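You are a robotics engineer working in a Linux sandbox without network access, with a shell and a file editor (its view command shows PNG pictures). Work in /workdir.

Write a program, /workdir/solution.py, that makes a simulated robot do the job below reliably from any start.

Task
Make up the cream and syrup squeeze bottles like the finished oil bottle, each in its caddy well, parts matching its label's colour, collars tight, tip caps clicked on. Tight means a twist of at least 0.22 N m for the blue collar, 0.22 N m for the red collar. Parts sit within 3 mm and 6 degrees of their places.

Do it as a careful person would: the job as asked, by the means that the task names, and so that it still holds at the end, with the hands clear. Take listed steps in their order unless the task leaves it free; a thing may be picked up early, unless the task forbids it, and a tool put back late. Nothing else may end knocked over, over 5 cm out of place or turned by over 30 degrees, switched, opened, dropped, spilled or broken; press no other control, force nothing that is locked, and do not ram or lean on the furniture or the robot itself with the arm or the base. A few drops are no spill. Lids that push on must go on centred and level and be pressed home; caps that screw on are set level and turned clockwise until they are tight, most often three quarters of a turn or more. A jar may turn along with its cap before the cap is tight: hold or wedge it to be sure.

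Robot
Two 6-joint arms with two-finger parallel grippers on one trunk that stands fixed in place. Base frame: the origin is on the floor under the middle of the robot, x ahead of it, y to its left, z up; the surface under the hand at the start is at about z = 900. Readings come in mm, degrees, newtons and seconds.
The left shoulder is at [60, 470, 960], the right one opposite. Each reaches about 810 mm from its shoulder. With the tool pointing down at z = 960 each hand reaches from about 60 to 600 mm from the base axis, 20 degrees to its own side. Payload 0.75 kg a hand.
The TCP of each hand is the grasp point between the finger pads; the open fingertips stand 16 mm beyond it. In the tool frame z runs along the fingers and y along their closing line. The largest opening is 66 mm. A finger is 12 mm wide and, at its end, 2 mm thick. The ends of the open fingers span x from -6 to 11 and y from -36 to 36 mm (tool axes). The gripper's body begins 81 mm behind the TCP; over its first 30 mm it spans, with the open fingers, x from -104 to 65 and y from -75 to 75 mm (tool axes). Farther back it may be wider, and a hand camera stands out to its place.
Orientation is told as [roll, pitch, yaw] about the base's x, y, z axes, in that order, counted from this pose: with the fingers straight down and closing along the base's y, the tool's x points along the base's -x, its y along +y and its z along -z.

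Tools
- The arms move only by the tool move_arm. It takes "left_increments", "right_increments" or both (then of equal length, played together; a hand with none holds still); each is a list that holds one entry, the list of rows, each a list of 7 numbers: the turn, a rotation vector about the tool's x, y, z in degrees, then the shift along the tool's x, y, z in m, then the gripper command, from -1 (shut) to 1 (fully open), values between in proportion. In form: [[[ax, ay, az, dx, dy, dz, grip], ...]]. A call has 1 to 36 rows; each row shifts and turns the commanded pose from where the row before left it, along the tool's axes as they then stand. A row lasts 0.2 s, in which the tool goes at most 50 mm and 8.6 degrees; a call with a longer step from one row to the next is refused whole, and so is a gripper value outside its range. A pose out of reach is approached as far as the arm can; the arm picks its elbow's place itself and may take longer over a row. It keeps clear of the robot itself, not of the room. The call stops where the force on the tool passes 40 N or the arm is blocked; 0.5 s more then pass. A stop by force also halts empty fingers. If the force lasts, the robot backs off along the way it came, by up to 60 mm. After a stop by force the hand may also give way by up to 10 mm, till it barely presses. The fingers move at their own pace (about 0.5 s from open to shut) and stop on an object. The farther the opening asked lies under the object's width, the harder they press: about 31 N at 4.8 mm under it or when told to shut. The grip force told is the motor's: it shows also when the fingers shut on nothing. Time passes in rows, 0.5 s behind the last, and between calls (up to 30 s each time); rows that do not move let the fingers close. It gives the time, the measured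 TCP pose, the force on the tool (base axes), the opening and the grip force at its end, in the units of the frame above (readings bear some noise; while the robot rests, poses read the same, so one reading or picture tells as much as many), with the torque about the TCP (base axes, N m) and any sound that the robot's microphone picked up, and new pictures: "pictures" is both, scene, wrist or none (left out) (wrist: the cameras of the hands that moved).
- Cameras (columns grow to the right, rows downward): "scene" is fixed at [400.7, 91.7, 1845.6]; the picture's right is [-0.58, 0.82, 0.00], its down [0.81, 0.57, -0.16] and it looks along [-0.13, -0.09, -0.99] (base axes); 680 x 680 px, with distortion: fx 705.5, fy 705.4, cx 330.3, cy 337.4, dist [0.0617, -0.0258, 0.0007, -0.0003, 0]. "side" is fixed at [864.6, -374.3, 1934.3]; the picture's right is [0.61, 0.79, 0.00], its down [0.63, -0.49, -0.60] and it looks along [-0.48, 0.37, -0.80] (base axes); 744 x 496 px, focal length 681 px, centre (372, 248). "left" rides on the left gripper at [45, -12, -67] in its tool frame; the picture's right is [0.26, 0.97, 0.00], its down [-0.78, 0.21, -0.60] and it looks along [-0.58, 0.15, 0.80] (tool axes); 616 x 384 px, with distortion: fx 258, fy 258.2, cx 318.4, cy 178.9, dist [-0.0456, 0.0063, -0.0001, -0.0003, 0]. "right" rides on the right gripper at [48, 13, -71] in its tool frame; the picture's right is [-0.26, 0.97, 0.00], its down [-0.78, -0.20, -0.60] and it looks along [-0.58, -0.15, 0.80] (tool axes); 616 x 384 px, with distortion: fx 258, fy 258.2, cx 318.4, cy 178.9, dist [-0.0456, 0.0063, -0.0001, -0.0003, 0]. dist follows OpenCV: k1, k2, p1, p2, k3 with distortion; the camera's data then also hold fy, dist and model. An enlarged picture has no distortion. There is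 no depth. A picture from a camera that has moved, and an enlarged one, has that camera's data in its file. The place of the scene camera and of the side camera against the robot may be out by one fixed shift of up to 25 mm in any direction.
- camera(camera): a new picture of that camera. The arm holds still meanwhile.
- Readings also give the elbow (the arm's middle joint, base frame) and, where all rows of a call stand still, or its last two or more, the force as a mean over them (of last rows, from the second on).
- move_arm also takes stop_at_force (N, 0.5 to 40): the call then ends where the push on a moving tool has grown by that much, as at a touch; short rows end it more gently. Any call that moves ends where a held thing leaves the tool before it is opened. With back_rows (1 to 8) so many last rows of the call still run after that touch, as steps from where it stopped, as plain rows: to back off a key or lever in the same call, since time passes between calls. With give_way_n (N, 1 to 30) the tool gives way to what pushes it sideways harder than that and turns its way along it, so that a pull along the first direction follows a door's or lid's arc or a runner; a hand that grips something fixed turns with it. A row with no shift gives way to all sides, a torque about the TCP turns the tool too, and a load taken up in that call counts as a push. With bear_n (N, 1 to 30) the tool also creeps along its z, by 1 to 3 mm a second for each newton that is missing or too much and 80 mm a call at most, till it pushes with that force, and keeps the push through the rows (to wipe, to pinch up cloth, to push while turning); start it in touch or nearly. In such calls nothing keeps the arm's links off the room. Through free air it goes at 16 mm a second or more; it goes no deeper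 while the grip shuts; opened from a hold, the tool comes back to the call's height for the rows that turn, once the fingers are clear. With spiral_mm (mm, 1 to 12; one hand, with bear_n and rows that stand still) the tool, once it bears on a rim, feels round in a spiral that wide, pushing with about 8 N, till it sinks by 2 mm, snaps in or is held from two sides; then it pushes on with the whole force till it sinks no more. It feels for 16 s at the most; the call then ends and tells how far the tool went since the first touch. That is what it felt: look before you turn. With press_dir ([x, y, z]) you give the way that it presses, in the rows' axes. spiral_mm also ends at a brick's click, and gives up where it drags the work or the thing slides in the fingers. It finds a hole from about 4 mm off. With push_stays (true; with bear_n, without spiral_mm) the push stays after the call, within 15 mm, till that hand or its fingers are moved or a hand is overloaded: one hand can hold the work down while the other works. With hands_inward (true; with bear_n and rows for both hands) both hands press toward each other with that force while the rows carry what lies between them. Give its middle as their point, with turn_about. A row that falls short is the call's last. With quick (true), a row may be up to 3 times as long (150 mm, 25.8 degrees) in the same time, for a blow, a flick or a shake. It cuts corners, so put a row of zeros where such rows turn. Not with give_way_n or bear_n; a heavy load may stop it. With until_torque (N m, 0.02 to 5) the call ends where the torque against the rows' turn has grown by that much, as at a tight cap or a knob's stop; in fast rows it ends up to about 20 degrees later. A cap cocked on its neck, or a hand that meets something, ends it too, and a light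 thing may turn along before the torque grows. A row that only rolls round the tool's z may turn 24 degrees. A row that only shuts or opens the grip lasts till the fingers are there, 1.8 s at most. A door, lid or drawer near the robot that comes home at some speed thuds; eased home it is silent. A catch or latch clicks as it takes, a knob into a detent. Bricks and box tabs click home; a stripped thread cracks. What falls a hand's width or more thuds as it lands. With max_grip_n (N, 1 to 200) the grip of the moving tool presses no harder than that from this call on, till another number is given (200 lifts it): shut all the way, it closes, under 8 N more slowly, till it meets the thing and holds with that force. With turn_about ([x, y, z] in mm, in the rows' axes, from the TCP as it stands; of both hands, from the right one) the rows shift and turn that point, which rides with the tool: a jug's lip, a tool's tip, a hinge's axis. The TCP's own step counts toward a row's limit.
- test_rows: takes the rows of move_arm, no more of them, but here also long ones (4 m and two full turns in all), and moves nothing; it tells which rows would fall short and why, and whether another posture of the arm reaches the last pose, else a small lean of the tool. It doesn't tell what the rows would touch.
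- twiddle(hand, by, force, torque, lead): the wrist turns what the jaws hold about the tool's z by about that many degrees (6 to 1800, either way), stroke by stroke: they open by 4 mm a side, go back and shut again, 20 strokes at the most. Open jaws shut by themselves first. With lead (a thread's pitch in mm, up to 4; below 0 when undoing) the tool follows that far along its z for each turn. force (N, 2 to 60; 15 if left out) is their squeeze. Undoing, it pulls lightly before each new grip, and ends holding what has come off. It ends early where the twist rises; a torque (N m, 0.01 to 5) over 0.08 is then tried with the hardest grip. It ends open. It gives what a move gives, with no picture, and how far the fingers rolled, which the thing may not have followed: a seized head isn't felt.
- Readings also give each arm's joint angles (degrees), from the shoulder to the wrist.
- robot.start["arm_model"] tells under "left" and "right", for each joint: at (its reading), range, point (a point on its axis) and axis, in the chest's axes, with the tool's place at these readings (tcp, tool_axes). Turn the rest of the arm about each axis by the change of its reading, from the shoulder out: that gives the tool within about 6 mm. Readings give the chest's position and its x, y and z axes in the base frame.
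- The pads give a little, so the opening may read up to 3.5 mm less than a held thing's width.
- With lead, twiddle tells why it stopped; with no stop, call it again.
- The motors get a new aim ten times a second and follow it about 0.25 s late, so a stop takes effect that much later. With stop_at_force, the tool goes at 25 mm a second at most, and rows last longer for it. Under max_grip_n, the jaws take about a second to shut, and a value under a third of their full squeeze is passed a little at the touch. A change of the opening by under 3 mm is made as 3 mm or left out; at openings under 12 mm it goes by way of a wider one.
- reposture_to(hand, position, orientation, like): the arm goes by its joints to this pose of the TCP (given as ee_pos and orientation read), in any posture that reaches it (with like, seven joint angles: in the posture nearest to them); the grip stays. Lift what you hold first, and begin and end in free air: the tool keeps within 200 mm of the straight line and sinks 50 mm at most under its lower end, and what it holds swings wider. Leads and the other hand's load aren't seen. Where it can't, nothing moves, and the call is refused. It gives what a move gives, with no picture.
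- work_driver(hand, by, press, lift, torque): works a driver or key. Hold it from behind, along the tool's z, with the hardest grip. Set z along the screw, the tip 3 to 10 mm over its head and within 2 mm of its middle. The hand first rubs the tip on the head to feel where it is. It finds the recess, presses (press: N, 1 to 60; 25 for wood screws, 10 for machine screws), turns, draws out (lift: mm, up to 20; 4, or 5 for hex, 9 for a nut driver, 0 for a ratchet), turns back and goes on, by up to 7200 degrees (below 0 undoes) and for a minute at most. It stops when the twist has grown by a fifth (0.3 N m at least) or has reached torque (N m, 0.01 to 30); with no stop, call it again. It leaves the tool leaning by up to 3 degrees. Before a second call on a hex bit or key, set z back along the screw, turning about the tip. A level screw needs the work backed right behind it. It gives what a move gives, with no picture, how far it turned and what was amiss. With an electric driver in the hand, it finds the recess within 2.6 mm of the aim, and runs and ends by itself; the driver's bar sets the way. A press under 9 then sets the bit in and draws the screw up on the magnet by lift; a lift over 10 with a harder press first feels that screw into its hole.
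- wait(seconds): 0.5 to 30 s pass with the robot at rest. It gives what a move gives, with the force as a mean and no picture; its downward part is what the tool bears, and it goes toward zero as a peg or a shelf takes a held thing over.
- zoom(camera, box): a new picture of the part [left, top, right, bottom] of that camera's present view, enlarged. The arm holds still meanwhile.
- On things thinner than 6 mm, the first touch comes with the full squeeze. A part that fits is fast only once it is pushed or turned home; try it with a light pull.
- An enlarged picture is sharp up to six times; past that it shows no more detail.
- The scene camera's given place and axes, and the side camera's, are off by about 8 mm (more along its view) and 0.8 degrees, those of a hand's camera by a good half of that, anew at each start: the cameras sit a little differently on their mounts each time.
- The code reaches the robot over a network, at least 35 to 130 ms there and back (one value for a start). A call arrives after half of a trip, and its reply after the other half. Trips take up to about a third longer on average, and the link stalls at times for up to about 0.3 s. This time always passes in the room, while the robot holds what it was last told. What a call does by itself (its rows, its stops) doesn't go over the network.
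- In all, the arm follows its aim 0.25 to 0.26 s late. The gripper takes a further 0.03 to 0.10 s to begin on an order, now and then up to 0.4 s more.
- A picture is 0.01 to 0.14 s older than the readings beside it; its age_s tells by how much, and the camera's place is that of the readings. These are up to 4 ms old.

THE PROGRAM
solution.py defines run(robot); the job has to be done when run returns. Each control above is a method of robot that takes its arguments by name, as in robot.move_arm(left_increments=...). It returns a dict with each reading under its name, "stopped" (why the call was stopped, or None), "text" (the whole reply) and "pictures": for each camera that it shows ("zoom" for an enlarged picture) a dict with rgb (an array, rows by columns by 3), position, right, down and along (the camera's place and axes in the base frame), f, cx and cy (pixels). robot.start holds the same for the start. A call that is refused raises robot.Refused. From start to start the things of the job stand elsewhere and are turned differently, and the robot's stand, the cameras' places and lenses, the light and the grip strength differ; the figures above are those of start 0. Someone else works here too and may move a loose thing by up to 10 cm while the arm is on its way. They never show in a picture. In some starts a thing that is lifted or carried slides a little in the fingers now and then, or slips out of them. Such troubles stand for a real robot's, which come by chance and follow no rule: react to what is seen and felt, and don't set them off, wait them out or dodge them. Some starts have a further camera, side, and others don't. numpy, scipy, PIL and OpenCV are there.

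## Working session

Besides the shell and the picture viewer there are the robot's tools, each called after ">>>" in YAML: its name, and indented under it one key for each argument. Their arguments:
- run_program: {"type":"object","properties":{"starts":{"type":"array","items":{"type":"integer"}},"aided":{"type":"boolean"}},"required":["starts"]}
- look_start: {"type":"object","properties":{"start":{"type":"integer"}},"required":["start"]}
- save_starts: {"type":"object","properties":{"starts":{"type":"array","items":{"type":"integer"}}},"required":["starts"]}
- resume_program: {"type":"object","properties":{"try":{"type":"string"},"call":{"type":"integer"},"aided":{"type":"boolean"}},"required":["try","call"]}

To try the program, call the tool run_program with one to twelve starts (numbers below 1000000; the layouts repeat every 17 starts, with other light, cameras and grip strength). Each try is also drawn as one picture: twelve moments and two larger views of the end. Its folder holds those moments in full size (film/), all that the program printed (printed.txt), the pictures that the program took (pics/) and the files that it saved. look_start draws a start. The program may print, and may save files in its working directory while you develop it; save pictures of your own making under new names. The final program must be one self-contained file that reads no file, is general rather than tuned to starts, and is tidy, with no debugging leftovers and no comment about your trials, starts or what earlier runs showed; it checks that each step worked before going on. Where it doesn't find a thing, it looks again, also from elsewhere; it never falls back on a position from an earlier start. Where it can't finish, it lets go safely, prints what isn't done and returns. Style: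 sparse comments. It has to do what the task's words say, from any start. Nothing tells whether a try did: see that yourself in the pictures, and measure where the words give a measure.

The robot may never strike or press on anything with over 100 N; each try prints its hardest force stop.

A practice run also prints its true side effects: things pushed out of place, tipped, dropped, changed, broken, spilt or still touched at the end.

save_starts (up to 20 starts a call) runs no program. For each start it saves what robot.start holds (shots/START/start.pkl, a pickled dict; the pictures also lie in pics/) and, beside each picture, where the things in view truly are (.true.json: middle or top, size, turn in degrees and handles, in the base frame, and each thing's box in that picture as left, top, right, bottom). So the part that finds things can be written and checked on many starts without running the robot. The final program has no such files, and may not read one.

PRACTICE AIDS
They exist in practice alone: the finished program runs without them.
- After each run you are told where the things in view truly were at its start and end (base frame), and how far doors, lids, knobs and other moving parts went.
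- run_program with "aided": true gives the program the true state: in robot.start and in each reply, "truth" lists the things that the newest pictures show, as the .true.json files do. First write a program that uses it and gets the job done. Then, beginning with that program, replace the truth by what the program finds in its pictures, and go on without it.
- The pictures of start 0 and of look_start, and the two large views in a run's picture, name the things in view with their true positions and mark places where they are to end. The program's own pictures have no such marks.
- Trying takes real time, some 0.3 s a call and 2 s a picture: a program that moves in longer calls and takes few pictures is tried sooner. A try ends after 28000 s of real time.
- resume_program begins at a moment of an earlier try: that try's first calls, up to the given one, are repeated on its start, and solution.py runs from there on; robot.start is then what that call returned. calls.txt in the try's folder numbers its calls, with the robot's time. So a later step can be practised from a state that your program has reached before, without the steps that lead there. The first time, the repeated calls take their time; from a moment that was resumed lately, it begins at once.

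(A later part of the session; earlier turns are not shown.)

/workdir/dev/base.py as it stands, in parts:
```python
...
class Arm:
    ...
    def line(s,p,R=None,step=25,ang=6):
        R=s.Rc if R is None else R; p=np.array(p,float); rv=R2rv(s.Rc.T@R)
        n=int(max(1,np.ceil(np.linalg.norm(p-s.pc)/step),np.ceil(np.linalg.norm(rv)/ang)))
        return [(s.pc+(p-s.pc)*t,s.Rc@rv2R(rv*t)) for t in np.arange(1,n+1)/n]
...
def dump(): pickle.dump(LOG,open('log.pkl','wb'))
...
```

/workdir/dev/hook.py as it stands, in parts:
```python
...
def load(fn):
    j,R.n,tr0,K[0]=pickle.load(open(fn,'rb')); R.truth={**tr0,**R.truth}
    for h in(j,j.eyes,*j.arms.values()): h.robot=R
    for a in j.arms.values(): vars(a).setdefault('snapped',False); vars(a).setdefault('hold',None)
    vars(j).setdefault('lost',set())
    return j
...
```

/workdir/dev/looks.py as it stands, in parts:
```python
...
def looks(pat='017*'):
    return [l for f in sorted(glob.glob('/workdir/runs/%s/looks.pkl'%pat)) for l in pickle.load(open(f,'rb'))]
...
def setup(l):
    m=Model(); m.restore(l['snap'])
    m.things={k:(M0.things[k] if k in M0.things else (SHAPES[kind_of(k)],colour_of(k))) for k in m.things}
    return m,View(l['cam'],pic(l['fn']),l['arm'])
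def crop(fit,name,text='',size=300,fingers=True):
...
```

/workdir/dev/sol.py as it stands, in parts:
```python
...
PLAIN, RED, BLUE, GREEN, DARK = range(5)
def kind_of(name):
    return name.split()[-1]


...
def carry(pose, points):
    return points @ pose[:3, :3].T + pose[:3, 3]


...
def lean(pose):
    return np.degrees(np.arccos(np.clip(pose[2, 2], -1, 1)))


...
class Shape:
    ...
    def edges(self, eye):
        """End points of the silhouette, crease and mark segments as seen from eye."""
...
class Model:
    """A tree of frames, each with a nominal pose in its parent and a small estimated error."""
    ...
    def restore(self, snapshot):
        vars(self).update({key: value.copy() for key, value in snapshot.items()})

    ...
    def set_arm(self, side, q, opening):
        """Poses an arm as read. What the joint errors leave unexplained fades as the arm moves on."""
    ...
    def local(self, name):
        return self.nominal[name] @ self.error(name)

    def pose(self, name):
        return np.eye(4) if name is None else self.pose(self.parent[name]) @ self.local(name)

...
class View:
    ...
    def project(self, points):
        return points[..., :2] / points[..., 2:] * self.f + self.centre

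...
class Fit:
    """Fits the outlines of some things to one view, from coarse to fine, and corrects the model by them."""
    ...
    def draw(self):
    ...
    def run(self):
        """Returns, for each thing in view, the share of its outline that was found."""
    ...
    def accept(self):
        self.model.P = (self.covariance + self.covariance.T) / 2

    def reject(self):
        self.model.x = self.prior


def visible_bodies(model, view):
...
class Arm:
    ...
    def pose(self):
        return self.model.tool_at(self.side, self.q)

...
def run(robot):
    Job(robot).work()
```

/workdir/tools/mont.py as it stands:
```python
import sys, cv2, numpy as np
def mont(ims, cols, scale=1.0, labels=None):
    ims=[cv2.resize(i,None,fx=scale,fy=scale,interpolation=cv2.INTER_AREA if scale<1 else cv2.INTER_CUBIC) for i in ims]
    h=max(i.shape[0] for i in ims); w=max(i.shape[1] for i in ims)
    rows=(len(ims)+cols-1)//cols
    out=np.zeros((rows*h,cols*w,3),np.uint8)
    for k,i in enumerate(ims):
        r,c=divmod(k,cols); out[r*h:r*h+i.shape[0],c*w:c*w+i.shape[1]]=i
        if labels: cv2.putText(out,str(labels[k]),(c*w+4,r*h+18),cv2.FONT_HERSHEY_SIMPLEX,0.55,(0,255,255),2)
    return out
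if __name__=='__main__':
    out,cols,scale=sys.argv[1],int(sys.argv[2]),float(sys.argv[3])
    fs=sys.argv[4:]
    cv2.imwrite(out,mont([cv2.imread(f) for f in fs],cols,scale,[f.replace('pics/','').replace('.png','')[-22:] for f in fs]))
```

```bash
cd /workdir; cat dev/hook.py dev/looks.py dev/v1.py dev/replay.py dev/t15.py
```

```text
"""dev logging around the real program"""
from dbg import *
import traceback,re
V=dict(moves=True)
class Rec:
    def __init__(s,robot): s.r=robot; s.start=robot.start; s.Refused=robot.Refused; s.n=0; s.truth={}; s.log=[]; s.t=0; s.pics=0; s.note(robot.start)
    def note(s,r):
        if r.get('truth'): s.truth.update(truths(r['truth']))
        s.t=r.get('time_s',s.t); s.pics+=len(r.get('pictures',{}))
    def __getattr__(s,k):
        if k.startswith('__'): raise AttributeError(k)
        f=getattr(s.r,k)
        def g(**kw):
            r=f(**kw); s.n+=1; s.note(r); s.log.append((k,kw,{a:b for a,b in r.items() if a!='pictures'}))
            t=r.get('text','')
            if r.get('stopped') or 'heard' in t: say('!! stopped=%s'%r.get('stopped'),'|',' '.join(l for l in t.split('\n') if not l.startswith(('left_','right_','chest','time_s')))[:400])
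            return r
        return g
R=None; LOGF=None; K=[0]; LAST=[None]
def say(*a,loud=False):
    line='[%d %.0fs] '%(R.n,R.t)+' '.join(map(str,a)); LOGF.write(line+'\n'); LOGF.flush()
    if loud: print(line)
def short(n): w=n.split(); return w[0][0]+w[-1][:3]
def patch(cls,name):
    def deco(f):
        old=getattr(cls,name); setattr(cls,name,lambda *a,**k:f(old,*a,**k))
    return deco
@patch(Fit,'run')
def _(old,f):
    q=old(f); f.q=q; LAST[0]=f; return q
@patch(Eyes,'register')
def _(old,e,view,names):
    m=e.model
    if view.arm: m.set_arm(view.camera,*view.arm)
    rel=lambda:{n:(inv(m.pose(view.camera))@m.pose(n))[:3,3] for n in THINGS if n in m.things}
    b=rel(); seen,absent=old(e,view,names); a=rel(); f=LAST[0]; K[0]+=1
    say('  pic%d %s'%(K[0],view.camera),' '.join('%s:%.2f/%.1f'%(short(n),q,norm(a[n]-b[n]) if n in a else 0) for n,q in f.q.items()),'S%.0f'%getattr(f,'surprise',0),'FAILED %s'%{n:round(float(v),2) for n,v in absent.items()} if absent else '')
    cv2.imwrite('dbg/%03d.jpg'%K[0],paint(f,text='%d'%K[0])); return seen,absent
@patch(Eyes,'confirm')
def _(old,e,view,name,pose,*a,**k):
    ok=old(e,view,name,pose,*a,**k); K[0]+=1; f=LAST[0]; say('  pic%d confirm'%K[0],view.camera,name,pose[:3,3],ok,'%.2f'%f.q.get(name,0)); cv2.imwrite('dbg/%03d.jpg'%K[0],paint(f,text='%d'%K[0])); return ok
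@patch(Arm,'follow')
def _(old,a,places,*b,**k):
    old(a,places,*b,**k)
    say('    %s %d'%(a.side[0],len(places)),a.place.round(1),'miss',a.miss(),'turn %.1f'%norm(turn_between(hand_pose(a.place),a.pose())),'F',a.force,'Tz %.2f'%a.torque[2],'w%.1f'%a.opening,''.join('+' if w>0 else '-' for w in a.way),'T' if (b and b[0]) or k.get('touching') else '')
def tr(n):
    t=R.truth.get(n); return '' if not t else 'true %s z%s yaw %.0f tilt %.0f'%(t['centre'][:2],t['foot_top_z'][0],t['yaw'],t['tilt'])
def state(j,n):
    m=j.model; T=m.pose(n); L=m.local(n); say('   ',n,'in',m.parent[n],'local',L[:3,3],'lean %.1f'%lean(L),'| at',T[:3,3],'lean %.1f'%lean(T),'|',tr(n))
@patch(Hands,'look')
def _(old,j,arm,*watched,needed=None):
    try: return old(j,arm,*watched,needed=needed)
    finally:
        for n in (needed,*watched):
            if n: state(j,n)
@patch(Arm,'bear_down')
def _(old,a,angle):
    old(a,angle); say('    bear %.1f'%angle,'miss',a.miss(),'F',a.force,a.snapped)
@patch(Eyes,'retrace')
def _(old,e,view,name):
    ok=old(e,view,name); K[0]+=1; f=LAST[0]; say('  pic%d retrace'%K[0],view.camera,name,ok,'%.2f'%f.q.get(name,0)); cv2.imwrite('dbg/%03d.jpg'%K[0],paint(f,text='%d'%K[0])); return ok
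def save(j,tag):
    rb=j.eyes.robot; holders=[j,j.eyes,*j.arms.values()]
    for h in holders: h.robot=None
    pickle.dump((j,R.n,R.truth,K[0]),open('ck_%d.pkl'%R.n,'wb'))
    for h in holders: h.robot=rb
    say('== %s (checkpoint %d)'%(tag,R.n),'real %.0fs cpu %.0fs pics %d'%(time.time()-T0,time.process_time(),R.pics))
for nm in('transfer','tighten','click','survey','prepare','inspect'):
    def mk(nm):
        @patch(Job,nm)
        def _(old,j,*a,**k):
            save(j,nm+' '+' '.join(x if isinstance(x,str) else str({p:(round(float(v),1) if isinstance(v,float) else v.height if p=='grip' else v[:2,3] if isinstance(v,np.ndarray) else v) for p,v in vars(x).items()}) if hasattr(x,'cost') else '' for x in a)); return old(j,*a,**k)
    mk(nm)
@patch(Trouble,'__init__')
def _(old,t,*a): old(t,*a); say('TROUBLE',*a)
def load(fn):
    j,R.n,tr0,K[0]=pickle.load(open(fn,'rb')); R.truth={**tr0,**R.truth}
    for h in(j,j.eyes,*j.arms.values()): h.robot=R
    for a in j.arms.values(): vars(a).setdefault('snapped',False); vars(a).setdefault('hold',None)
    vars(j).setdefault('lost',set())
    return j
def wrap_run(main=None):
    def run(robot):
        global R,LOGF,T0
        R=Rec(robot); LOGF=open('log.txt','w'); T0=time.time(); os.makedirs('dbg',exist_ok=True)
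        try: (main or sol.run)(R)
        except Exception as e: say('CRASH',repr(e),[(f.name,f.lineno) for f in traceback.extract_tb(e.__traceback__) if not f.filename.endswith('hook.py') or f is traceback.extract_tb(e.__traceback__)[-1]],loud=True)
        finally: say('end real %.0fs cpu %.0fs pics %d'%(time.time()-T0,time.process_time(),R.pics),loud=True); pickle.dump(R.log,open('log.pkl','wb'))
    return run

def resume(fn):
    def main(r):
        j=load(fn)
        if not j.order: j.prepare()
        j.assemble(); j.attempt(j.inspect,tries=2); j.attempt(j.park); print('done',sorted(j.done))
    return wrap_run(main)
from replay import *
def looks(pat='017*'):
    return [l for f in sorted(glob.glob('/workdir/runs/%s/looks.pkl'%pat)) for l in pickle.load(open(f,'rb'))]
M0=Model()
for s in SIGN: M0.add_arm(s,np.eye(4))
def setup(l):
    m=Model(); m.restore(l['snap'])
    m.things={k:(M0.things[k] if k in M0.things else (SHAPES[kind_of(k)],colour_of(k))) for k in m.things}
    return m,View(l['cam'],pic(l['fn']),l['arm'])
def crop(fit,name,text='',size=300,fingers=True):
    v=fit.view; l=fit.lines[name]; lo,hi=l.pixels.min(0),l.pixels.max(0); c=(lo+hi)/2; r=max(hi-lo)/2*1.35+12; k=size/2/r
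    im=cv2.warpAffine(np.clip(255*(v.image/255).clip(0)**.7,0,255).astype(np.uint8)[...,::-1],np.c_[k*np.eye(2),size/2-k*c],(size,size),flags=cv2.INTER_CUBIC)
    off,found=find_edges(v,l,2); close=found&(abs(off)<max(.9,.35*l.scale)); tint=v.contrast(v.maps,l.pixels,np.clip(l.scale,1.5,4)*l.normals,l.channel)
    for u,ch,cl,t in zip(l.pixels,l.channel,close,tint):
        cv2.circle(im,tuple(np.rint(((u-c)*k+size/2)*16).astype(int)),30,((0,255,0) if t>.3 else (0,255,255)) if cl and ch else (255,255,0) if cl else (255,0,255),-1,cv2.LINE_AA,4)
    if fingers:
        for n,b in visible_bodies(fit.model,v).items():
            if b[1]==DARK:
                a,e=(carry(inv(b[2]),p) for p in b[0].edges(b[2][:3,3]))
                for p,q in zip(a,e):
                    if min(p[2],q[2])>5: cv2.line(im,*[tuple(np.rint((v.project(x)-c)*k+size/2).astype(int).clip(-9999,9999).tolist()) for x in(p,q)],(255,255,255),1,cv2.LINE_AA)
    im=im[::-1,::-1].copy(); cv2.putText(im,text,(3,12),0,.42,(0,0,0),3,cv2.LINE_AA); cv2.putText(im,text,(3,12),0,.42,(255,255,255),1,cv2.LINE_AA); return im
from looks import *
L=looks(); ims=[]
print(len(L))
import collections
C=collections.Counter((kind_of(n),'held' if n in l['held'] else 'seat' if l['snap']['parent'][n] else 'free',s>.5) for l in L for n,s in l['failed'].items())
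T=collections.Counter((kind_of(n),'held' if n in l['held'] else 'seat' if l['snap']['parent'][n] else 'free') for l in L for n in list(l['failed'])+list(l['seen']))
for k in sorted(T): print(k,T[k],'failed',C[k+(True,)],C[k+(False,)])
for l in L:
    for n,s in l['failed'].items():
        if n in l['held']:
            m,v=setup(l); f=Fit(m,v,l['names']); q=f.run()
            if n in f.lines: ims.append(crop(f,n,'%s/%d %s q%.2f s%.2f S%.0f'%(l['d'][-3:],l['n'],n,q[n],s,f.surprise)))
print(len(ims)); cv2.imwrite('/workdir/view/a.png',mont(ims[:20],5))
"""replays recorded tries on the same code and saves the model before each wide look"""
from dbg import *
import glob
from PIL import Image
def pic(fn):
    p=json.load(open(fn[:-4]+'.json')); p['rgb']=np.array(Image.open(fn).convert('RGB')); return p
class Play:
    class Refused(Exception): pass
    def __init__(s,d):
        s.d=d; s.L=pickle.load(open(d+'/log.pkl','rb')); s.n=0; s.truth={}; s.files=iter(sorted((f for f in glob.glob(d+'/pics/*.png') if '/000_' not in f),key=lambda f:int(f.split('/')[-1].split('_')[0])))
        s.start=pickle.load(open(d+'/start.pkl','rb')) if os.path.exists(d+'/start.pkl') else None
    def __getattr__(s,k):
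        if k.startswith('__'): raise AttributeError(k)
        def g(**kw):
            k0,kw0,r=s.L[s.n]; s.n+=1; assert k==k0,(s.n,k,k0); r=dict(r)
            if k=='zoom': assert np.abs(np.array(kw['box'])-kw0['box']).max()<3,(s.n,kw,kw0)
            if k!='move_arm': c='zoom' if k=='zoom' else kw['camera']; s.fn=next(s.files); assert s.fn.endswith(c+'.png'),s.fn; r['pictures']={c:pic(s.fn)}
            if r.get('truth'): s.truth.update(truths(r['truth']))
            return r
        return g
if __name__=='__main__':
  for d in sys.argv[1:]:
    P=Play(d); out=[]
    j,n,tr,_=pickle.load(open(d+'/ck_0.pkl','rb'))
    for h in(j,j.eyes,*j.arms.values()): h.robot=P
    reg=Eyes.register
    def reg2(e,view,names):
        n=P.n; snap=e.model.snapshot(); r=reg(e,view,names)
        if P.L[n-1][0]=='camera' and view.arm and 'finger' not in list(names)[0]:
            snap['P']=snap['P'].astype(np.float64); snap['things']={k:None for k in snap['things']}
            out.append(dict(d=d,n=n,fn=P.fn,cam=view.camera,arm=view.arm,names=list(names),snap=snap,held=[h for h in e.held() if h],truth=dict(P.truth),seen=r[0],failed=r[1]))
        return r
    Eyes.register=reg2
    try: j.work()
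    except Exception as e: print('diverged',repr(e))
    Eyes.register=reg
    print(d,P.n,len(P.L),len(out)); pickle.dump(out,open(d+'/looks.pkl','wb'))
from fake import *
from lay import layout
ims=[]
for k in map(int,sys.argv[1:]) if sys.argv[1:] else range(17):
    TR=truths(layout(k)); t0=time.time(); D=load(k); p=D['stations'][0]['picture']; v=View('scene',p); spots=bare_spots(v,picture_pose(p))
    im=v.image.astype(np.uint8)[...,::-1].copy()
    for i,s in enumerate(spots): cv2.putText(im,str(i),tuple(v.project(carry(inv(picture_pose(p)),np.r_[s,900])).astype(int)+[-8,6]),0,.6,(255,0,255),2)
    ims.append(im)
    P={n:on_table(*t['centre'][:2],t['yaw']) for n,t in TR.items()}
    order,blocked,later=plan_job(P,-1,spots); o='%.0fs '%(time.time()-t0)
    for n in blocked:
        p=plan_relay(kind_of(n),P[n],later[n],obstacles_of(P,n),obstacles_of(later,n),spots); o+=' aside %s %.0f'%(n,p.cost)
        if p.cost<NO_WAY: P[n]=p.spot
    for n in order:
        ob=obstacles_of(P,n); p=plan_move(kind_of(n),P[n],later[n],ob,spots); P[n]=later[n]
        o+=' %s%s/%s%d:%.0f%s'%(n[0],n.split()[1][:2],p.side[0],p.tilt,p.cost,('*' if p.spot is not None else '')+('N' if p.grip.cost else ''))
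        if 'collar' in n: p=plan_strokes(P[n],ob); o+=' [%s%d %d:%.0f]'%(p.side[0],p.tilt,p.first-p.last,p.cost) if p.cost<NO_WAY else ' [none]'
    print(k,len(spots),o,flush=True)
cv2.imwrite('/workdir/view/a.png',mont(ims[:12],4,.55))
```

```bash
cd /workdir/dev; cat dbg.py | head -60; cat > v3.py <<'EOF'
from looks import *
import collections
L=looks()
def fill(m,v,name):
    f=Fit(m,v,[name])
    if not f.draw(): return None
    l=f.lines[name]; t=l.channel!=PLAIN
    if t.sum()<4: return None
    p=l.pixels-np.clip(1.5*l.scale,1.5,6)*l.normals
    u,w=np.clip(np.rint(p[t]),0,v.size-1).astype(int).T
    return (v.maps[l.channel[t],w,u]>0.3).mean()
rows=[]
for i,l in enumerate(L):
    if not l['failed']: continue
    m,v=setup(l)
    f=Fit(m,v,l['seen']); f.run(); f.accept()
    for n,s in l['failed'].items():
        fl=fill(m,v,n)
        f=Fit(m,v,[n]); q=f.run().get(n,-1); f.reject()
        st='held' if n in l['held'] else 'seat' if l['snap']['parent'][n] else 'free'
        rows.append((kind_of(n),st,n,i,l['d'][-3:],l['n'],round(float(s),2),None if fl is None else round(float(fl),2),round(float(q),2),round(float(getattr(f,'surprise',0)))))
pickle.dump(rows,open('v3.pkl','wb'))
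C=collections.defaultdict(list)
for r in rows: C[r[0],r[1]].append(r)
for k in sorted(C):
    print(k,len(C[k]))
    print('   ',' '.join('%d:s%.1f/f%s/q%.2f'%(r[3],r[6],r[7],r[8]) for r in C[k] if r[6]>.5 or r[1]=='held'))
EOF
time python3 v3.py
```

```text
import os
os.environ.setdefault('OMP_NUM_THREADS','1'); os.environ.setdefault('OPENBLAS_NUM_THREADS','1')
import sys,pickle,time,json
sys.path[:0]=['/workdir/dev','/workdir/tools']
import sol
from sol import *
from mont import mont
np.set_printoptions(precision=2,suppress=True,linewidth=170)
NAMES={'stone caddy':'caddy','cream squeeze bottle':'blue bottle','syrup squeeze bottle':'red bottle','finished oil bottle':'green oil'}
for c in('red','blue'): NAMES.update({c+' nozzle':c+' nozzle',c+' collar':c+' collar',c+' tip cap':c+' cap'})
def truths(tr):
    if isinstance(tr,dict): tr=tr.values()
    return {NAMES[t['name']]:t for t in tr if t['name'] in NAMES}
def paint(fit,scale=1,flip=None,text=''):
    v=fit.view; im=cv2.resize(np.clip(v.image,0,255).astype(np.uint8)[...,::-1].copy(),None,fx=scale,fy=scale,interpolation=cv2.INTER_CUBIC)
    for n,l in fit.lines.items():
        for u,ch in zip(l.pixels,l.channel): cv2.circle(im,tuple(np.round(((u+.5)*scale-.5)*16).astype(int)),14,(0,255,0) if ch else (255,0,255),-1,cv2.LINE_AA,4)
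    flip=v.camera in SIGN if flip is None else flip
    if flip: im=im[::-1,::-1].copy()
    for n,l in fit.lines.items():
        u=l.pixels.mean(0); u=(v.size-u if flip else u)*scale
        if hasattr(l,'quality'): cv2.putText(im,'%.2f'%l.quality,tuple(u.astype(int)),0,0.45,(0,255,255),1,cv2.LINE_AA)
    cv2.putText(im,text,(4,14),0,0.5,(255,255,255),1,cv2.LINE_AA)
    return im
def reading(r,side):
    T=shift(*r[side+'_ee_pos']); T[:3,:3]=Rotation.from_euler('xyz',r[side+'_orientation'],degrees=True).as_matrix()@np.diag([-1.,1,-1]); return T
('bottle', 'free') 6
    245:s0.9/f0.2/q0.47
('bottle', 'seat') 20
    
('caddy', 'free') 9
    
('cap', 'free') 3
    42:s0.8/f0.44/q0.59 245:s1.0/f0.25/q0.33 248:s0.7/f0.67/q0.75
('cap', 'held') 5
    45:s0.8/f0.69/q0.33 307:s0.7/f0.93/q0.86 308:s0.7/f0.93/q0.85 492:s0.6/f0.71/q0.58 497:s0.5/f0.68/q0.57
('cap', 'seat') 19
    176:s1.0/f1.0/q0.50 208:s1.0/f1.0/q0.56 215:s1.0/f1.0/q0.59 222:s1.0/f1.0/q0.57 229:s1.0/f0.93/q0.35 236:s1.0/f1.0/q0.45 440:s0.9/f0.82/q0.45 442:s0.6/f0.52/q0.50 443:s0.9/f0.85/q0.72 444:s0.9/f0.7/q0.40 455:s0.7/f0.19/q0.29 480:s0.8/f0.95/q0.56 481:s0.8/f0.97/q0.58 486:s0.7/f0.8/q0.72
('collar', 'free') 6
    44:s1.0/f0.72/q0.56
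('collar', 'held') 5
    270:s1.0/f0.97/q0.92 340:s1.0/f1.0/q0.83 460:s0.9/f0.68/q0.56 465:s1.0/f0.7/q0.64 467:s0.9/f0.72/q0.56
('collar', 'seat') 26
    307:s0.6/f1.0/q0.95 335:s0.8/f0.72/q0.62 444:s0.8/f0.98/q0.81 596:s0.5/f0.74/q0.64 599:s0.5/f0.71/q0.57 600:s0.5/f0.7/q0.61
('nozzle', 'free') 13
    245:s0.7/f0.32/q0.53 270:s0.7/f1.0/q0.98 304:s0.7/f0.03/q0.02 307:s0.7/f0.98/q0.96 308:s0.7/f1.0/q0.97 309:s0.7/f0.68/q0.48 310:s0.6/f0.6/q0.15 446:s0.7/f0.0/q0.01 682:s0.7/f0.0/q0.00
('nozzle', 'held') 6
    126:s0.5/f1.0/q0.57 327:s0.6/f0.75/q0.57 328:s0.6/f0.68/q0.58 329:s0.6/f0.76/q0.57 388:s0.4/f1.0/q0.59 393:s0.4/f0.73/q0.52
('nozzle', 'seat') 32
    336:s0.6/f0.47/q0.59
('oil', 'free') 10
    245:s0.8/f0.29/q0.53 327:s0.6/f0.59/q0.55
real	1m41.316s
user	1m39.338s
sys	0m1.832s
```

```bash
cd /workdir/dev; cat > v4.py <<'EOF'
from looks import *
L=looks(); rows=pickle.load(open('v3.pkl','rb')); ims=[]
for r in rows:
    if r[3] in map(int,sys.argv[1:]) and (r[6]>.5 or r[1]=='held'):
        l=L[r[3]]; m,v=setup(l); f=Fit(m,v,l['seen']); f.run(); f.accept()
        f=Fit(m,v,[r[2]]); f.draw(); ims.append(crop(f,r[2],'%d %s/%d %s f%s q%.2f'%(r[3],r[4],r[5],r[2],r[7],r[8])))
print(len(ims)); cv2.imwrite('/workdir/view/a.png',mont(ims[:25],5))
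EOF
python3 v4.py 42 44 45 245 248 176 229 440 442 455 309 310 336 327 307 270 599
```

```text
24
```

View /workdir/view/a.png

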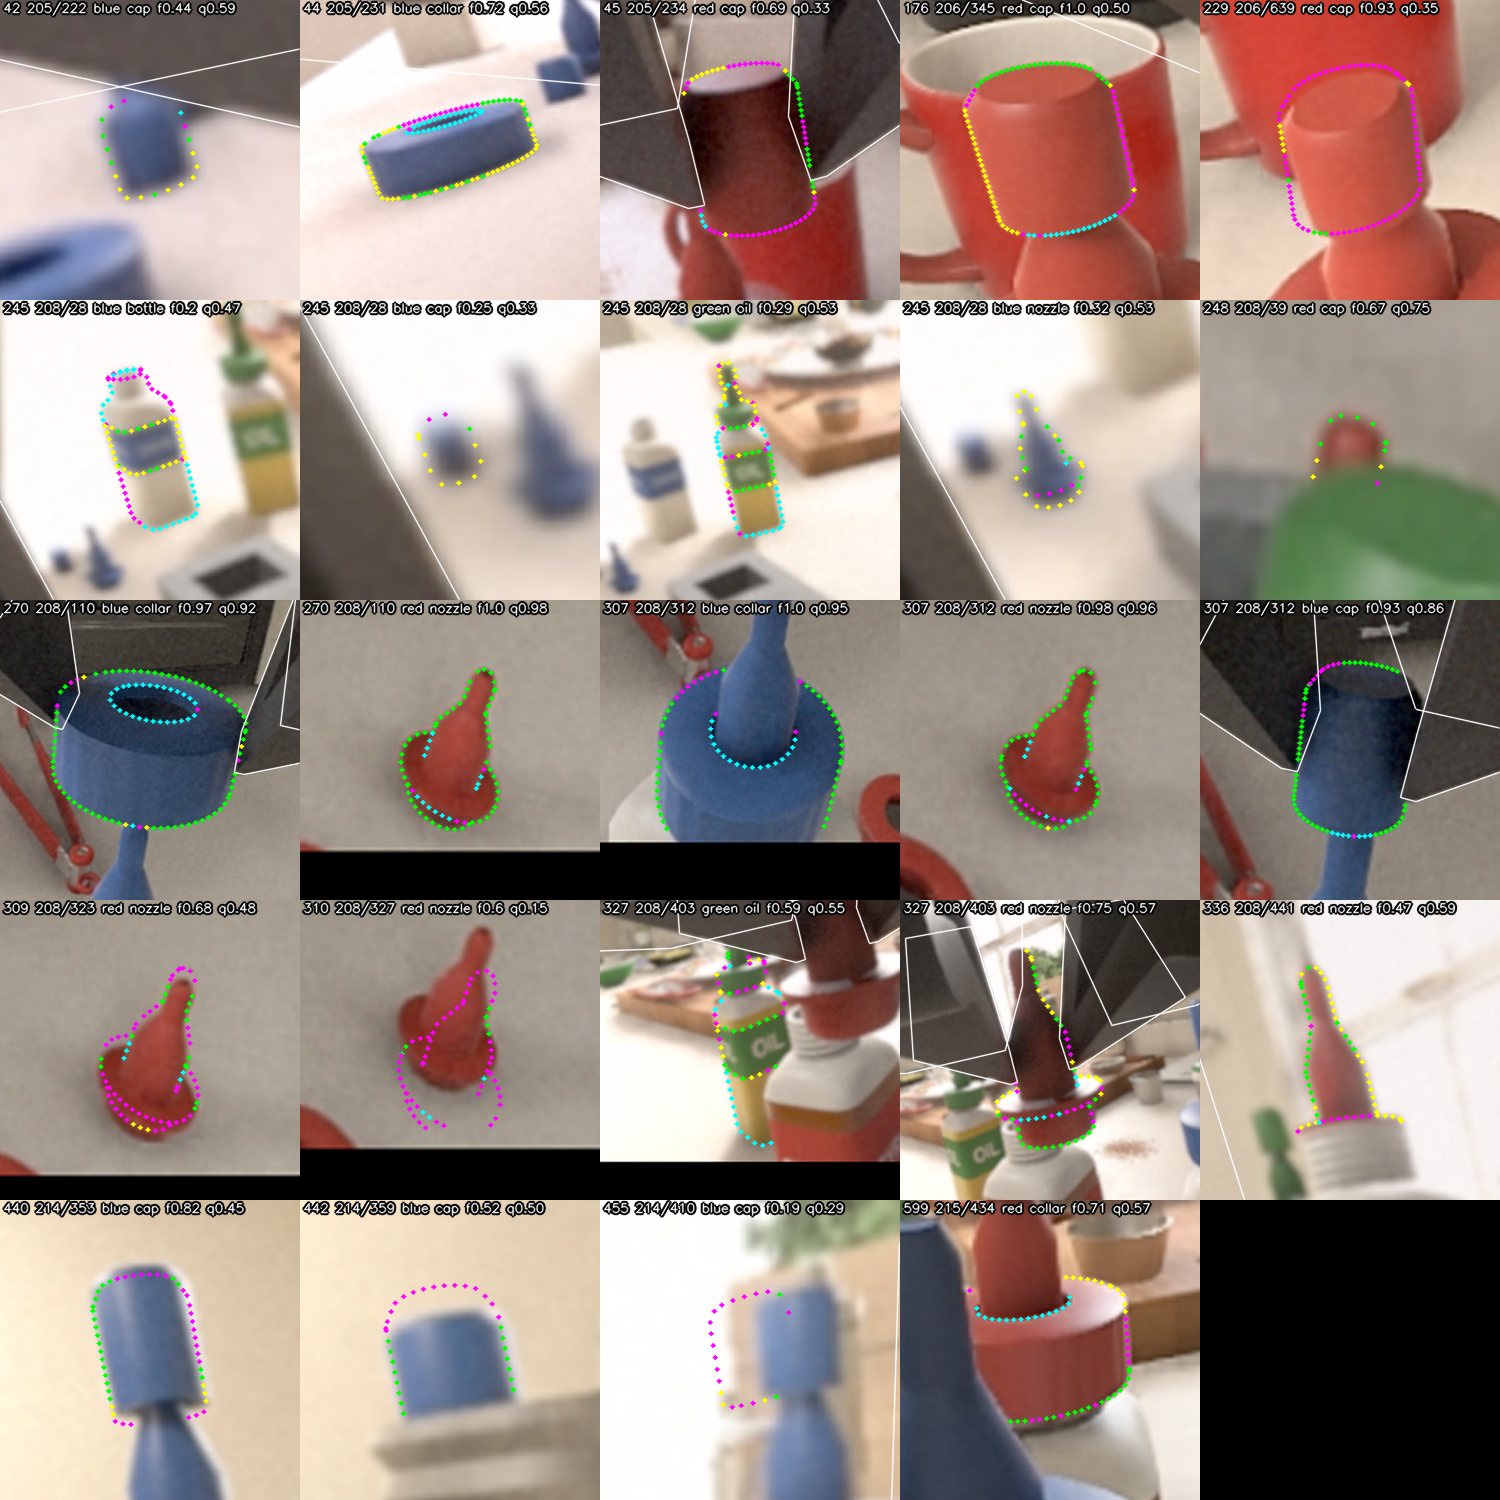

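```bash
cd /workdir; grep -nE '^\[(3[2-9][0-9]|4[01][0-9]) ' runs/017_start214/log.txt | grep -vE '\]     [lr] ' | cut -c1-230 | sed -n 1,75p
```

```text
375:[322 522s]     bear 1.0 miss [-1.78  0.58 -1.11] F [ 5.3 -6.  20. ] False
376:[323 523s] !! stopped=None | left joints allow a turn about the tool's z of: [170.0, -170.0] heard: snap
377:[323 523s]     bear 1.6 miss [-1.25  0.48 -0.1 ] F [ 2.7 -3.6 20.8] True
381:[327 527s]   pic95 left ccad:1.00/0.3 bcol:0.95/0.2 bnoz:0.92/0.2 rnoz:0.97/0.2 rbot:0.77/0.4 bcap:0.96/1.0 S3 
382:[327 527s]     blue cap in blue nozzle local [ 0.3   0.28 37.13] lean 0.9 | at [ 444.36   76.31 1060.4 ] lean 0.7 | true [446.0, 79.0] z1060.0 yaw -94 tilt 0
383:[328 529s] == transfer red bottle {'cost': 1.2, 'side': 'right', 'grip': 78.5, 'tilt': 35.0, 'take': 77.5, 'put': 89.4, 'spot': None} (checkpoint 328) real 947s cpu 114s pics 86
386:[332 540s]   pic96 right ccad:0.90/0.8 goil:0.78/1.5 bcol:0.65/0.7 rcol:1.00/0.6 bnoz:0.93/0.6 rnoz:0.96/0.7 bbot:0.91/0.8 rbot:0.91/0.4 bcap:0.90/1.1 S4 
387:[332 540s]     red bottle in None local [ 344.49 -131.21  900.  ] lean 0.0 | at [ 344.49 -131.21  900.  ] lean 0.0 | true [347.0, -128.0] z900.0 yaw -103 tilt 0
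389:[334 542s]   pic97 right ccad:1.00/0.2 goil:0.78/0.3 bcol:0.79/0.2 rcol:0.99/0.2 bnoz:0.95/0.2 rnoz:0.94/0.3 bbot:0.92/0.3 rbot:0.89/0.2 bcap:0.88/0.2 S2 
390:[334 542s]     red bottle in None local [ 344.53 -131.23  900.  ] lean 0.0 | at [ 344.53 -131.23  900.  ] lean 0.0 | true [347.0, -128.0] z900.0 yaw -103 tilt 0
395:[340 551s]   pic98 right ccad:1.00/0.4 goil:0.83/0.4 rcol:0.98/0.3 bnoz:0.96/0.3 rnoz:0.94/0.4 rbot:0.84/0.4 bcap:0.95/0.4 S2 
396:[340 551s]     red bottle in right tool local [46.67 -0.   73.21] lean 144.2 | at [ 342.5  -135.97  918.37] lean 1.8 | true [346.0, -131.0] z918.0 yaw -103 tilt 1
398:[342 556s]   pic99 right ccad:1.00/0.5 rbot:0.90/0.1 S1 
399:[342 556s]     red bottle in right tool local [46.59 -0.05 73.26] lean 144.3 | at [445.89 -84.91 955.83] lean 0.1 | true [448.0, -82.0] z956.0 yaw -90 tilt 1
400:[342 556s]     caddy in None local [443.91  26.88 900.  ] lean 0.0 | at [443.91  26.88 900.  ] lean 0.0 | true [445.0, 30.0] z900.0 yaw -90 tilt 0
402:[344 560s]   pic100 right ccad:0.91/0.2 rbot:0.91/0.1 S0 FAILED {'blue cap': 0.21}
403:[344 560s]     red bottle in right tool local [46.68  0.01 73.24] lean 144.2 | at [444.63 -21.33 950.35] lean 0.2 | true [446.0, -18.0] z951.0 yaw -90 tilt 0
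404:[344 560s]     caddy in None local [443.9   26.88 900.  ] lean 0.0 | at [443.9   26.88 900.  ] lean 0.0 | true [445.0, 30.0] z900.0 yaw -90 tilt 0
406:[346 563s]   pic101 right ccad:1.00/0.6 rbot:0.90/0.1 bcap:0.76/0.8 S6 
407:[346 563s]     red bottle in right tool local [46.62  0.08 73.23] lean 144.2 | at [444.68 -20.54 944.85] lean 0.3 | true [446.0, -18.0] z945.0 yaw -90 tilt 0
414:[353 571s]   pic102 right ccad:1.00/2.1 bcol:0.92/2.5 bnoz:0.71/2.5 rbot:0.91/0.8 S22 FAILED {'blue bottle': 0.05, 'blue cap': 0.89}
415:[354 571s]   pic103 right  S0 FAILED {'blue cap': 0.88}
416:[354 571s]   pic104 retrace right blue cap True 0.92
417:[354 571s]     red bottle in right tool local [46.92  0.2  72.53] lean 143.9 | at [444.42 -23.53 908.2 ] lean 0.5 | true [446.0, -18.0] z908.0 yaw -90 tilt 1
420:[357 579s]   pic105 right ccad:1.00/0.2 rbot:0.89/0.5 S1 FAILED {'blue cap': 0.19}
421:[357 579s]     red bottle in right tool local [46.63  0.48 72.86] lean 144.2 | at [446.74 -19.51 950.19] lean 0.4 | true [448.0, -15.0] z950.0 yaw -90 tilt 0
422:[357 579s]     caddy in None local [443.88  27.63 900.  ] lean 0.0 | at [443.88  27.63 900.  ] lean 0.0 | true [445.0, 30.0] z900.0 yaw -90 tilt 0
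424:[359 582s]   pic106 right ccad:1.00/0.3 bcol:0.78/0.2 rbot:0.91/0.0 S1 FAILED {'blue nozzle': 0.07, 'blue cap': 0.6}
425:[360 582s]   pic107 right  S0 FAILED {'blue cap': 0.63}
426:[360 582s]   pic108 retrace right blue cap True 1.00
427:[360 582s]     red bottle in right tool local [46.59  0.47 72.85] lean 144.2 | at [445.98 -21.   941.4 ] lean 0.7 | true [448.0, -16.0] z940.0 yaw -90 tilt 1
434:[367 592s]   pic109 right ccad:1.00/0.5 bnoz:0.73/0.7 rbot:0.91/1.4 S4 FAILED {'blue collar': 0.4, 'blue cap': 0.89}
435:[368 592s]   pic110 right  S0 FAILED {'blue cap': 0.86}
436:[368 592s]   pic111 retrace right blue cap True 0.91
437:[368 592s]     red bottle in right tool local [47.62  0.59 71.98] lean 143.2 | at [444.04 -22.15 909.28] lean 1.4 | true [446.0, -17.0] z908.0 yaw -90 tilt 1
440:[372 598s]   pic112 right ccad:0.94/0.6 rbot:0.92/1.6 S3 FAILED {'green oil': 0.08, 'blue collar': 0.78, 'blue nozzle': 0.25, 'blue bottle': 0.13, 'blue cap': 0.9}
441:[373 598s]   pic113 right bcol:0.96/0.5 S2 
442:[374 598s]   pic114 right  S0 FAILED {'blue cap': 0.89}
443:[374 598s]   pic115 retrace right blue cap True 0.96
444:[374 598s]     red bottle in caddy local [-48.75  -0.34   7.84] lean 0.2 | at [443.9  -21.52 907.84] lean 0.2 | true [445.0, -18.0] z908.0 yaw -90 tilt 0
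445:[374 598s] == transfer red nozzle {'cost': 8.2, 'side': 'right', 'grip': 22, 'tilt': 28.0, 'take': 41.2, 'put': 49.5, 'spot': None} (checkpoint 374) real 1102s cpu 139s pics 102
447:[376 606s]   pic116 right ccad:0.95/0.5 rnoz:0.96/0.2 rbot:0.85/0.3 S3 
448:[376 606s]     red nozzle in None local [ 448.93 -129.3   900.  ] lean 0.0 | at [ 448.93 -129.3   900.  ] lean 0.0 | true [451.0, -126.0] z900.0 yaw 155 tilt 0
450:[379 609s]   pic117 right ccad:0.95/0.8 S4 FAILED {'red nozzle': 0.69}
451:[380 609s]   pic118 right  S0 FAILED {'red nozzle': 0.68}
452:[380 609s]   pic119 retrace right red nozzle False 0.01
453:[381 609s]   pic120 scene ccad:0.81/0.1 goil:0.75/0.1 bcol:0.94/0.4 rcol:1.00/0.1 bnoz:0.68/0.3 bbot:1.00/0.6 rbot:0.83/0.1 rcap:1.00/0.1 S6 FAILED {'blue cap': 1.0}
454:[382 609s]   pic121 confirm scene red nozzle [ 385.15 -127.44  900.  ] True 0.99
455:[382 609s] TROUBLE the red nozzle does not show where it should
456:[382 609s]     red nozzle in None local [ 385.21 -128.21  900.  ] lean 0.0 | at [ 385.21 -128.21  900.  ] lean 0.0 | true [388.0, -125.0] z900.0 yaw 158 tilt 0
457:[382 609s] == transfer red nozzle {'cost': 8.3, 'side': 'right', 'grip': 22, 'tilt': 28.0, 'take': 46.4, 'put': 61.5, 'spot': None} (checkpoint 382) real 1121s cpu 145s pics 107
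459:[384 616s]   pic122 right ccad:1.00/0.6 rcol:1.00/0.4 rnoz:0.97/0.4 rbot:0.91/0.8 rcap:1.00/0.4 S4 
460:[384 616s]     red nozzle in None local [ 385.16 -128.06  900.  ] lean 0.0 | at [ 385.16 -128.06  900.  ] lean 0.0 | true [388.0, -125.0] z900.0 yaw 158 tilt 0
462:[386 619s]   pic123 right ccad:0.96/0.4 rcol:1.00/0.4 rnoz:0.98/0.3 rbot:0.81/0.2 rcap:1.00/0.4 S3 
463:[386 619s]     red nozzle in None local [ 385.18 -128.18  900.  ] lean 0.0 | at [ 385.18 -128.18  900.  ] lean 0.0 | true [388.0, -125.0] z900.0 yaw 158 tilt 0
468:[392 626s]   pic124 right rnoz:0.86/1.2 rcap:1.00/0.3 S14 
469:[392 626s]     red nozzle in right tool local [12.87 -0.07 28.67] lean 144.6 | at [ 384.73 -129.91  924.16] lean 7.1 | true [388.0, -126.0] z923.0 yaw 157 tilt 0
471:[394 630s]   pic125 right ccad:0.69/0.5 rnoz:0.76/0.2 bbot:0.93/0.5 rbot:0.91/0.5 S2 
472:[394 630s]     red nozzle in right tool local [13.04 -0.01 28.58] lean 144.0 | at [ 414.26  -76.76 1051.93] lean 0.7 | true [415.0, -75.0] z1049.0 yaw 172 tilt 8
473:[394 630s]     red bottle in caddy local [-48.37  -0.08   7.98] lean 0.5 | at [443.53 -21.75 907.98] lean 0.5 | true [445.0, -18.0] z908.0 yaw -90 tilt 0
475:[396 634s]   pic126 right ccad:1.00/0.4 goil:1.00/0.8 bcol:0.82/0.5 rnoz:0.79/0.1 bbot:0.93/0.3 rbot:0.84/0.5 S8 
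476:[396 634s]     red nozzle in right tool local [13.07 -0.04 28.52] lean 144.0 | at [ 446.78  -19.45 1048.36] lean 0.2 | true [447.0, -18.0] z1046.0 yaw 172 tilt 8
477:[396 634s]     red bottle in caddy local [-48.31  -0.04   8.03] lean 0.5 | at [443.49 -21.66 908.03] lean 0.5 | true [445.0, -18.0] z908.0 yaw -90 tilt 0
479:[398 636s]   pic127 right ccad:0.91/0.3 bcol:0.79/0.4 rnoz:0.78/0.2 bbot:0.91/0.4 rbot:0.85/0.3 S10 
480:[398 636s]     red nozzle in right tool local [13.23  0.01 28.47] lean 143.6 | at [ 444.78  -20.68 1041.49] lean 0.7 | true [445.0, -20.0] z1039.0 yaw 172 tilt 8
485:[403 642s]   pic128 right ccad:0.92/0.0 rnoz:0.90/0.6 bbot:0.88/0.0 rbot:0.73/0.2 S5 
486:[403 642s]     red nozzle in right tool local [13.76  0.2  28.34] lean 146.8 | at [ 443.53  -21.42 1025.04] lean 4.4 | true [444.0, -21.0] z1022.0 yaw 172 tilt 9
489:[407 646s]   pic129 right ccad:0.75/0.3 goil:1.00/1.0 rnoz:0.83/0.6 bbot:0.90/0.3 rbot:0.97/0.4 S5 
490:[407 646s]     red nozzle in red bottle local [ -0.02  -0.28 114.46] lean 0.6 | at [ 444.28  -20.81 1022.53] lean 0.1 | true [445.0, -18.0] z1023.0 yaw 173 tilt 0
491:[407 646s] == transfer red collar {'cost': 0.3, 'side': 'right', 'grip': 11.5, 'tilt': 35.0, 'take': 75.8, 'put': 49.5, 'spot': None} (checkpoint 407) real 1184s cpu 154s pics 115
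493:[410 651s]   pic130 right ccad:0.90/0.8 goil:0.83/0.9 bcol:0.72/0.7 rcol:0.96/0.5 bnoz:0.67/0.7 bbot:0.97/0.8 rbot:0.92/0.8 rcap:1.00/0.5 S8 FAILED {'blue cap': 0.72}
494:[411 651s]   pic131 right  S0 FAILED {'blue cap': 0.7}
495:[411 651s]   pic132 retrace right blue cap True 0.92
496:[411 651s]     red collar in None local [281.96 -19.15 900.  ] lean 0.0 | at [281.96 -19.15 900.  ] lean 0.0 | true [284.0, -17.0] z900.0 yaw 106 tilt 0
498:[413 656s]   pic133 right ccad:0.86/0.6 goil:0.79/0.5 bcol:0.63/0.9 rcol:0.93/0.4 bnoz:0.90/0.9 bbot:0.81/0.6 bcap:1.00/7.5 rcap:1.00/0.4 S15 
```

```bash
cd /workdir/dev; cat > v5.py <<'EOF'
from looks import *
L=looks(); ims=[]
def err(l,m,n):
    t=l['truth'][n]; return lean(m.pose(n)),t['tilt']
bad=[]
for i,l in enumerate(L):
    for n in l['held']:
        m=Model(); m.restore(l['snap'])
        if n in l['truth'] and abs(lean(m.pose(n))-l['truth'][n]['tilt'])>3.5: bad.append(i); print(i,l['d'][-3:],l['n'],n,'%.1f'%lean(m.pose(n)),l['truth'][n]['tilt'])
for i,l in enumerate(L):
    if l['d'].endswith('214') and l['n'] in(392,394,396,403):
        m,v=setup(l); n=l['held'][0]; f=Fit(m,v,l['names']); f.draw(); ims.append(crop(f,n,'prior %d %.1f'%(i,lean(m.local(n))),size=380)); f.run(); f.draw(); ims.append(crop(f,n,'post %.1f'%lean(m.local(n)),size=380))
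cv2.imwrite('/workdir/view/a.png',mont(ims,4))
EOF
python3 v5.py
```

```text
393 214 111 blue nozzle 0.2 8
394 214 115 blue nozzle 0.7 8
450 214 394 red nozzle 0.6 8
451 214 396 red nozzle 0.4 8
452 214 398 red nozzle 0.5 8
453 214 403 red nozzle 1.2 9
581 215 354 blue nozzle 0.9 7
582 215 356 blue nozzle 1.5 9
583 215 358 blue nozzle 1.9 8
584 215 363 blue nozzle 2.0 9
686 219 327 blue nozzle 1.1 7
687 219 329 blue nozzle 1.1 8
688 219 331 blue nozzle 1.0 8
689 219 336 blue nozzle 1.2 8
```

View /workdir/view/a.png

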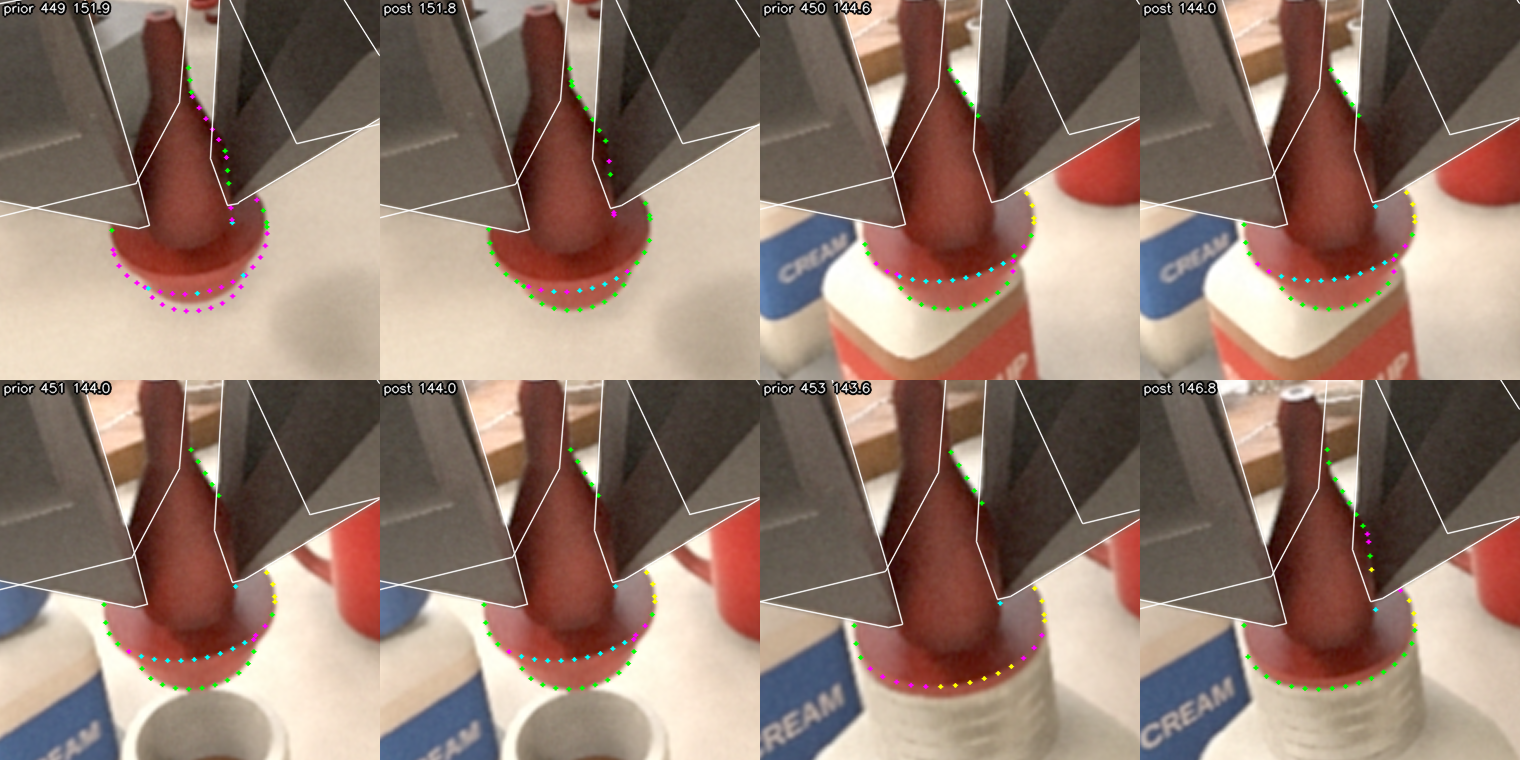

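```bash
cd /workdir/dev; cat > v6.py <<'EOF'
from looks import *
L=looks(); ims=[]; out=[]
for d,cam in(('208','left'),('214','right')):
  for o in(14,37,47,66):
    S=[l for l in L if l['d'].endswith(d) and l['cam']==cam and abs(l['arm'][1]-o)<1.2][:25]
    if not S: continue
    st=[]
    for l in S: m,v=setup(l); st.append(v.image/np.percentile(v.image,90))
    im=(np.clip(np.percentile(st,85,axis=0),0,1)**.6*255).astype(np.uint8)[...,::-1].copy()
    m.set_arm(cam,*l['arm']); out.append((cam,l['arm'][1],im.copy(),inv(m.pose(cam+' tool'))@m.pose(cam),v.f,v.centre))
    for n,b in visible_bodies(m,v).items():
        if b[1]==DARK:
            a,e=(carry(inv(b[2]),p) for p in b[0].edges(b[2][:3,3]))
            for p,q in zip(a,e):
                if max(p[2],q[2])>5:
                    if p[2]<5: p=p+(q-p)*(5-p[2])/(q[2]-p[2])
                    if q[2]<5: q=q+(p-q)*(5-q[2])/(p[2]-q[2])
                    cv2.line(im,*[tuple(np.rint(v.project(x)).astype(int).clip(-9999,9999).tolist()) for x in(p,q)],(0,255,0) if 'finger' in n else (0,0,255),1,cv2.LINE_AA)
    ims.append(im[::-1,::-1].copy())
pickle.dump(out,open('fingers.pkl','wb'))
cv2.imwrite('/workdir/view/a.png',mont(ims,2))
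EOF
python3 v6.py
```

```text
(no output)
```

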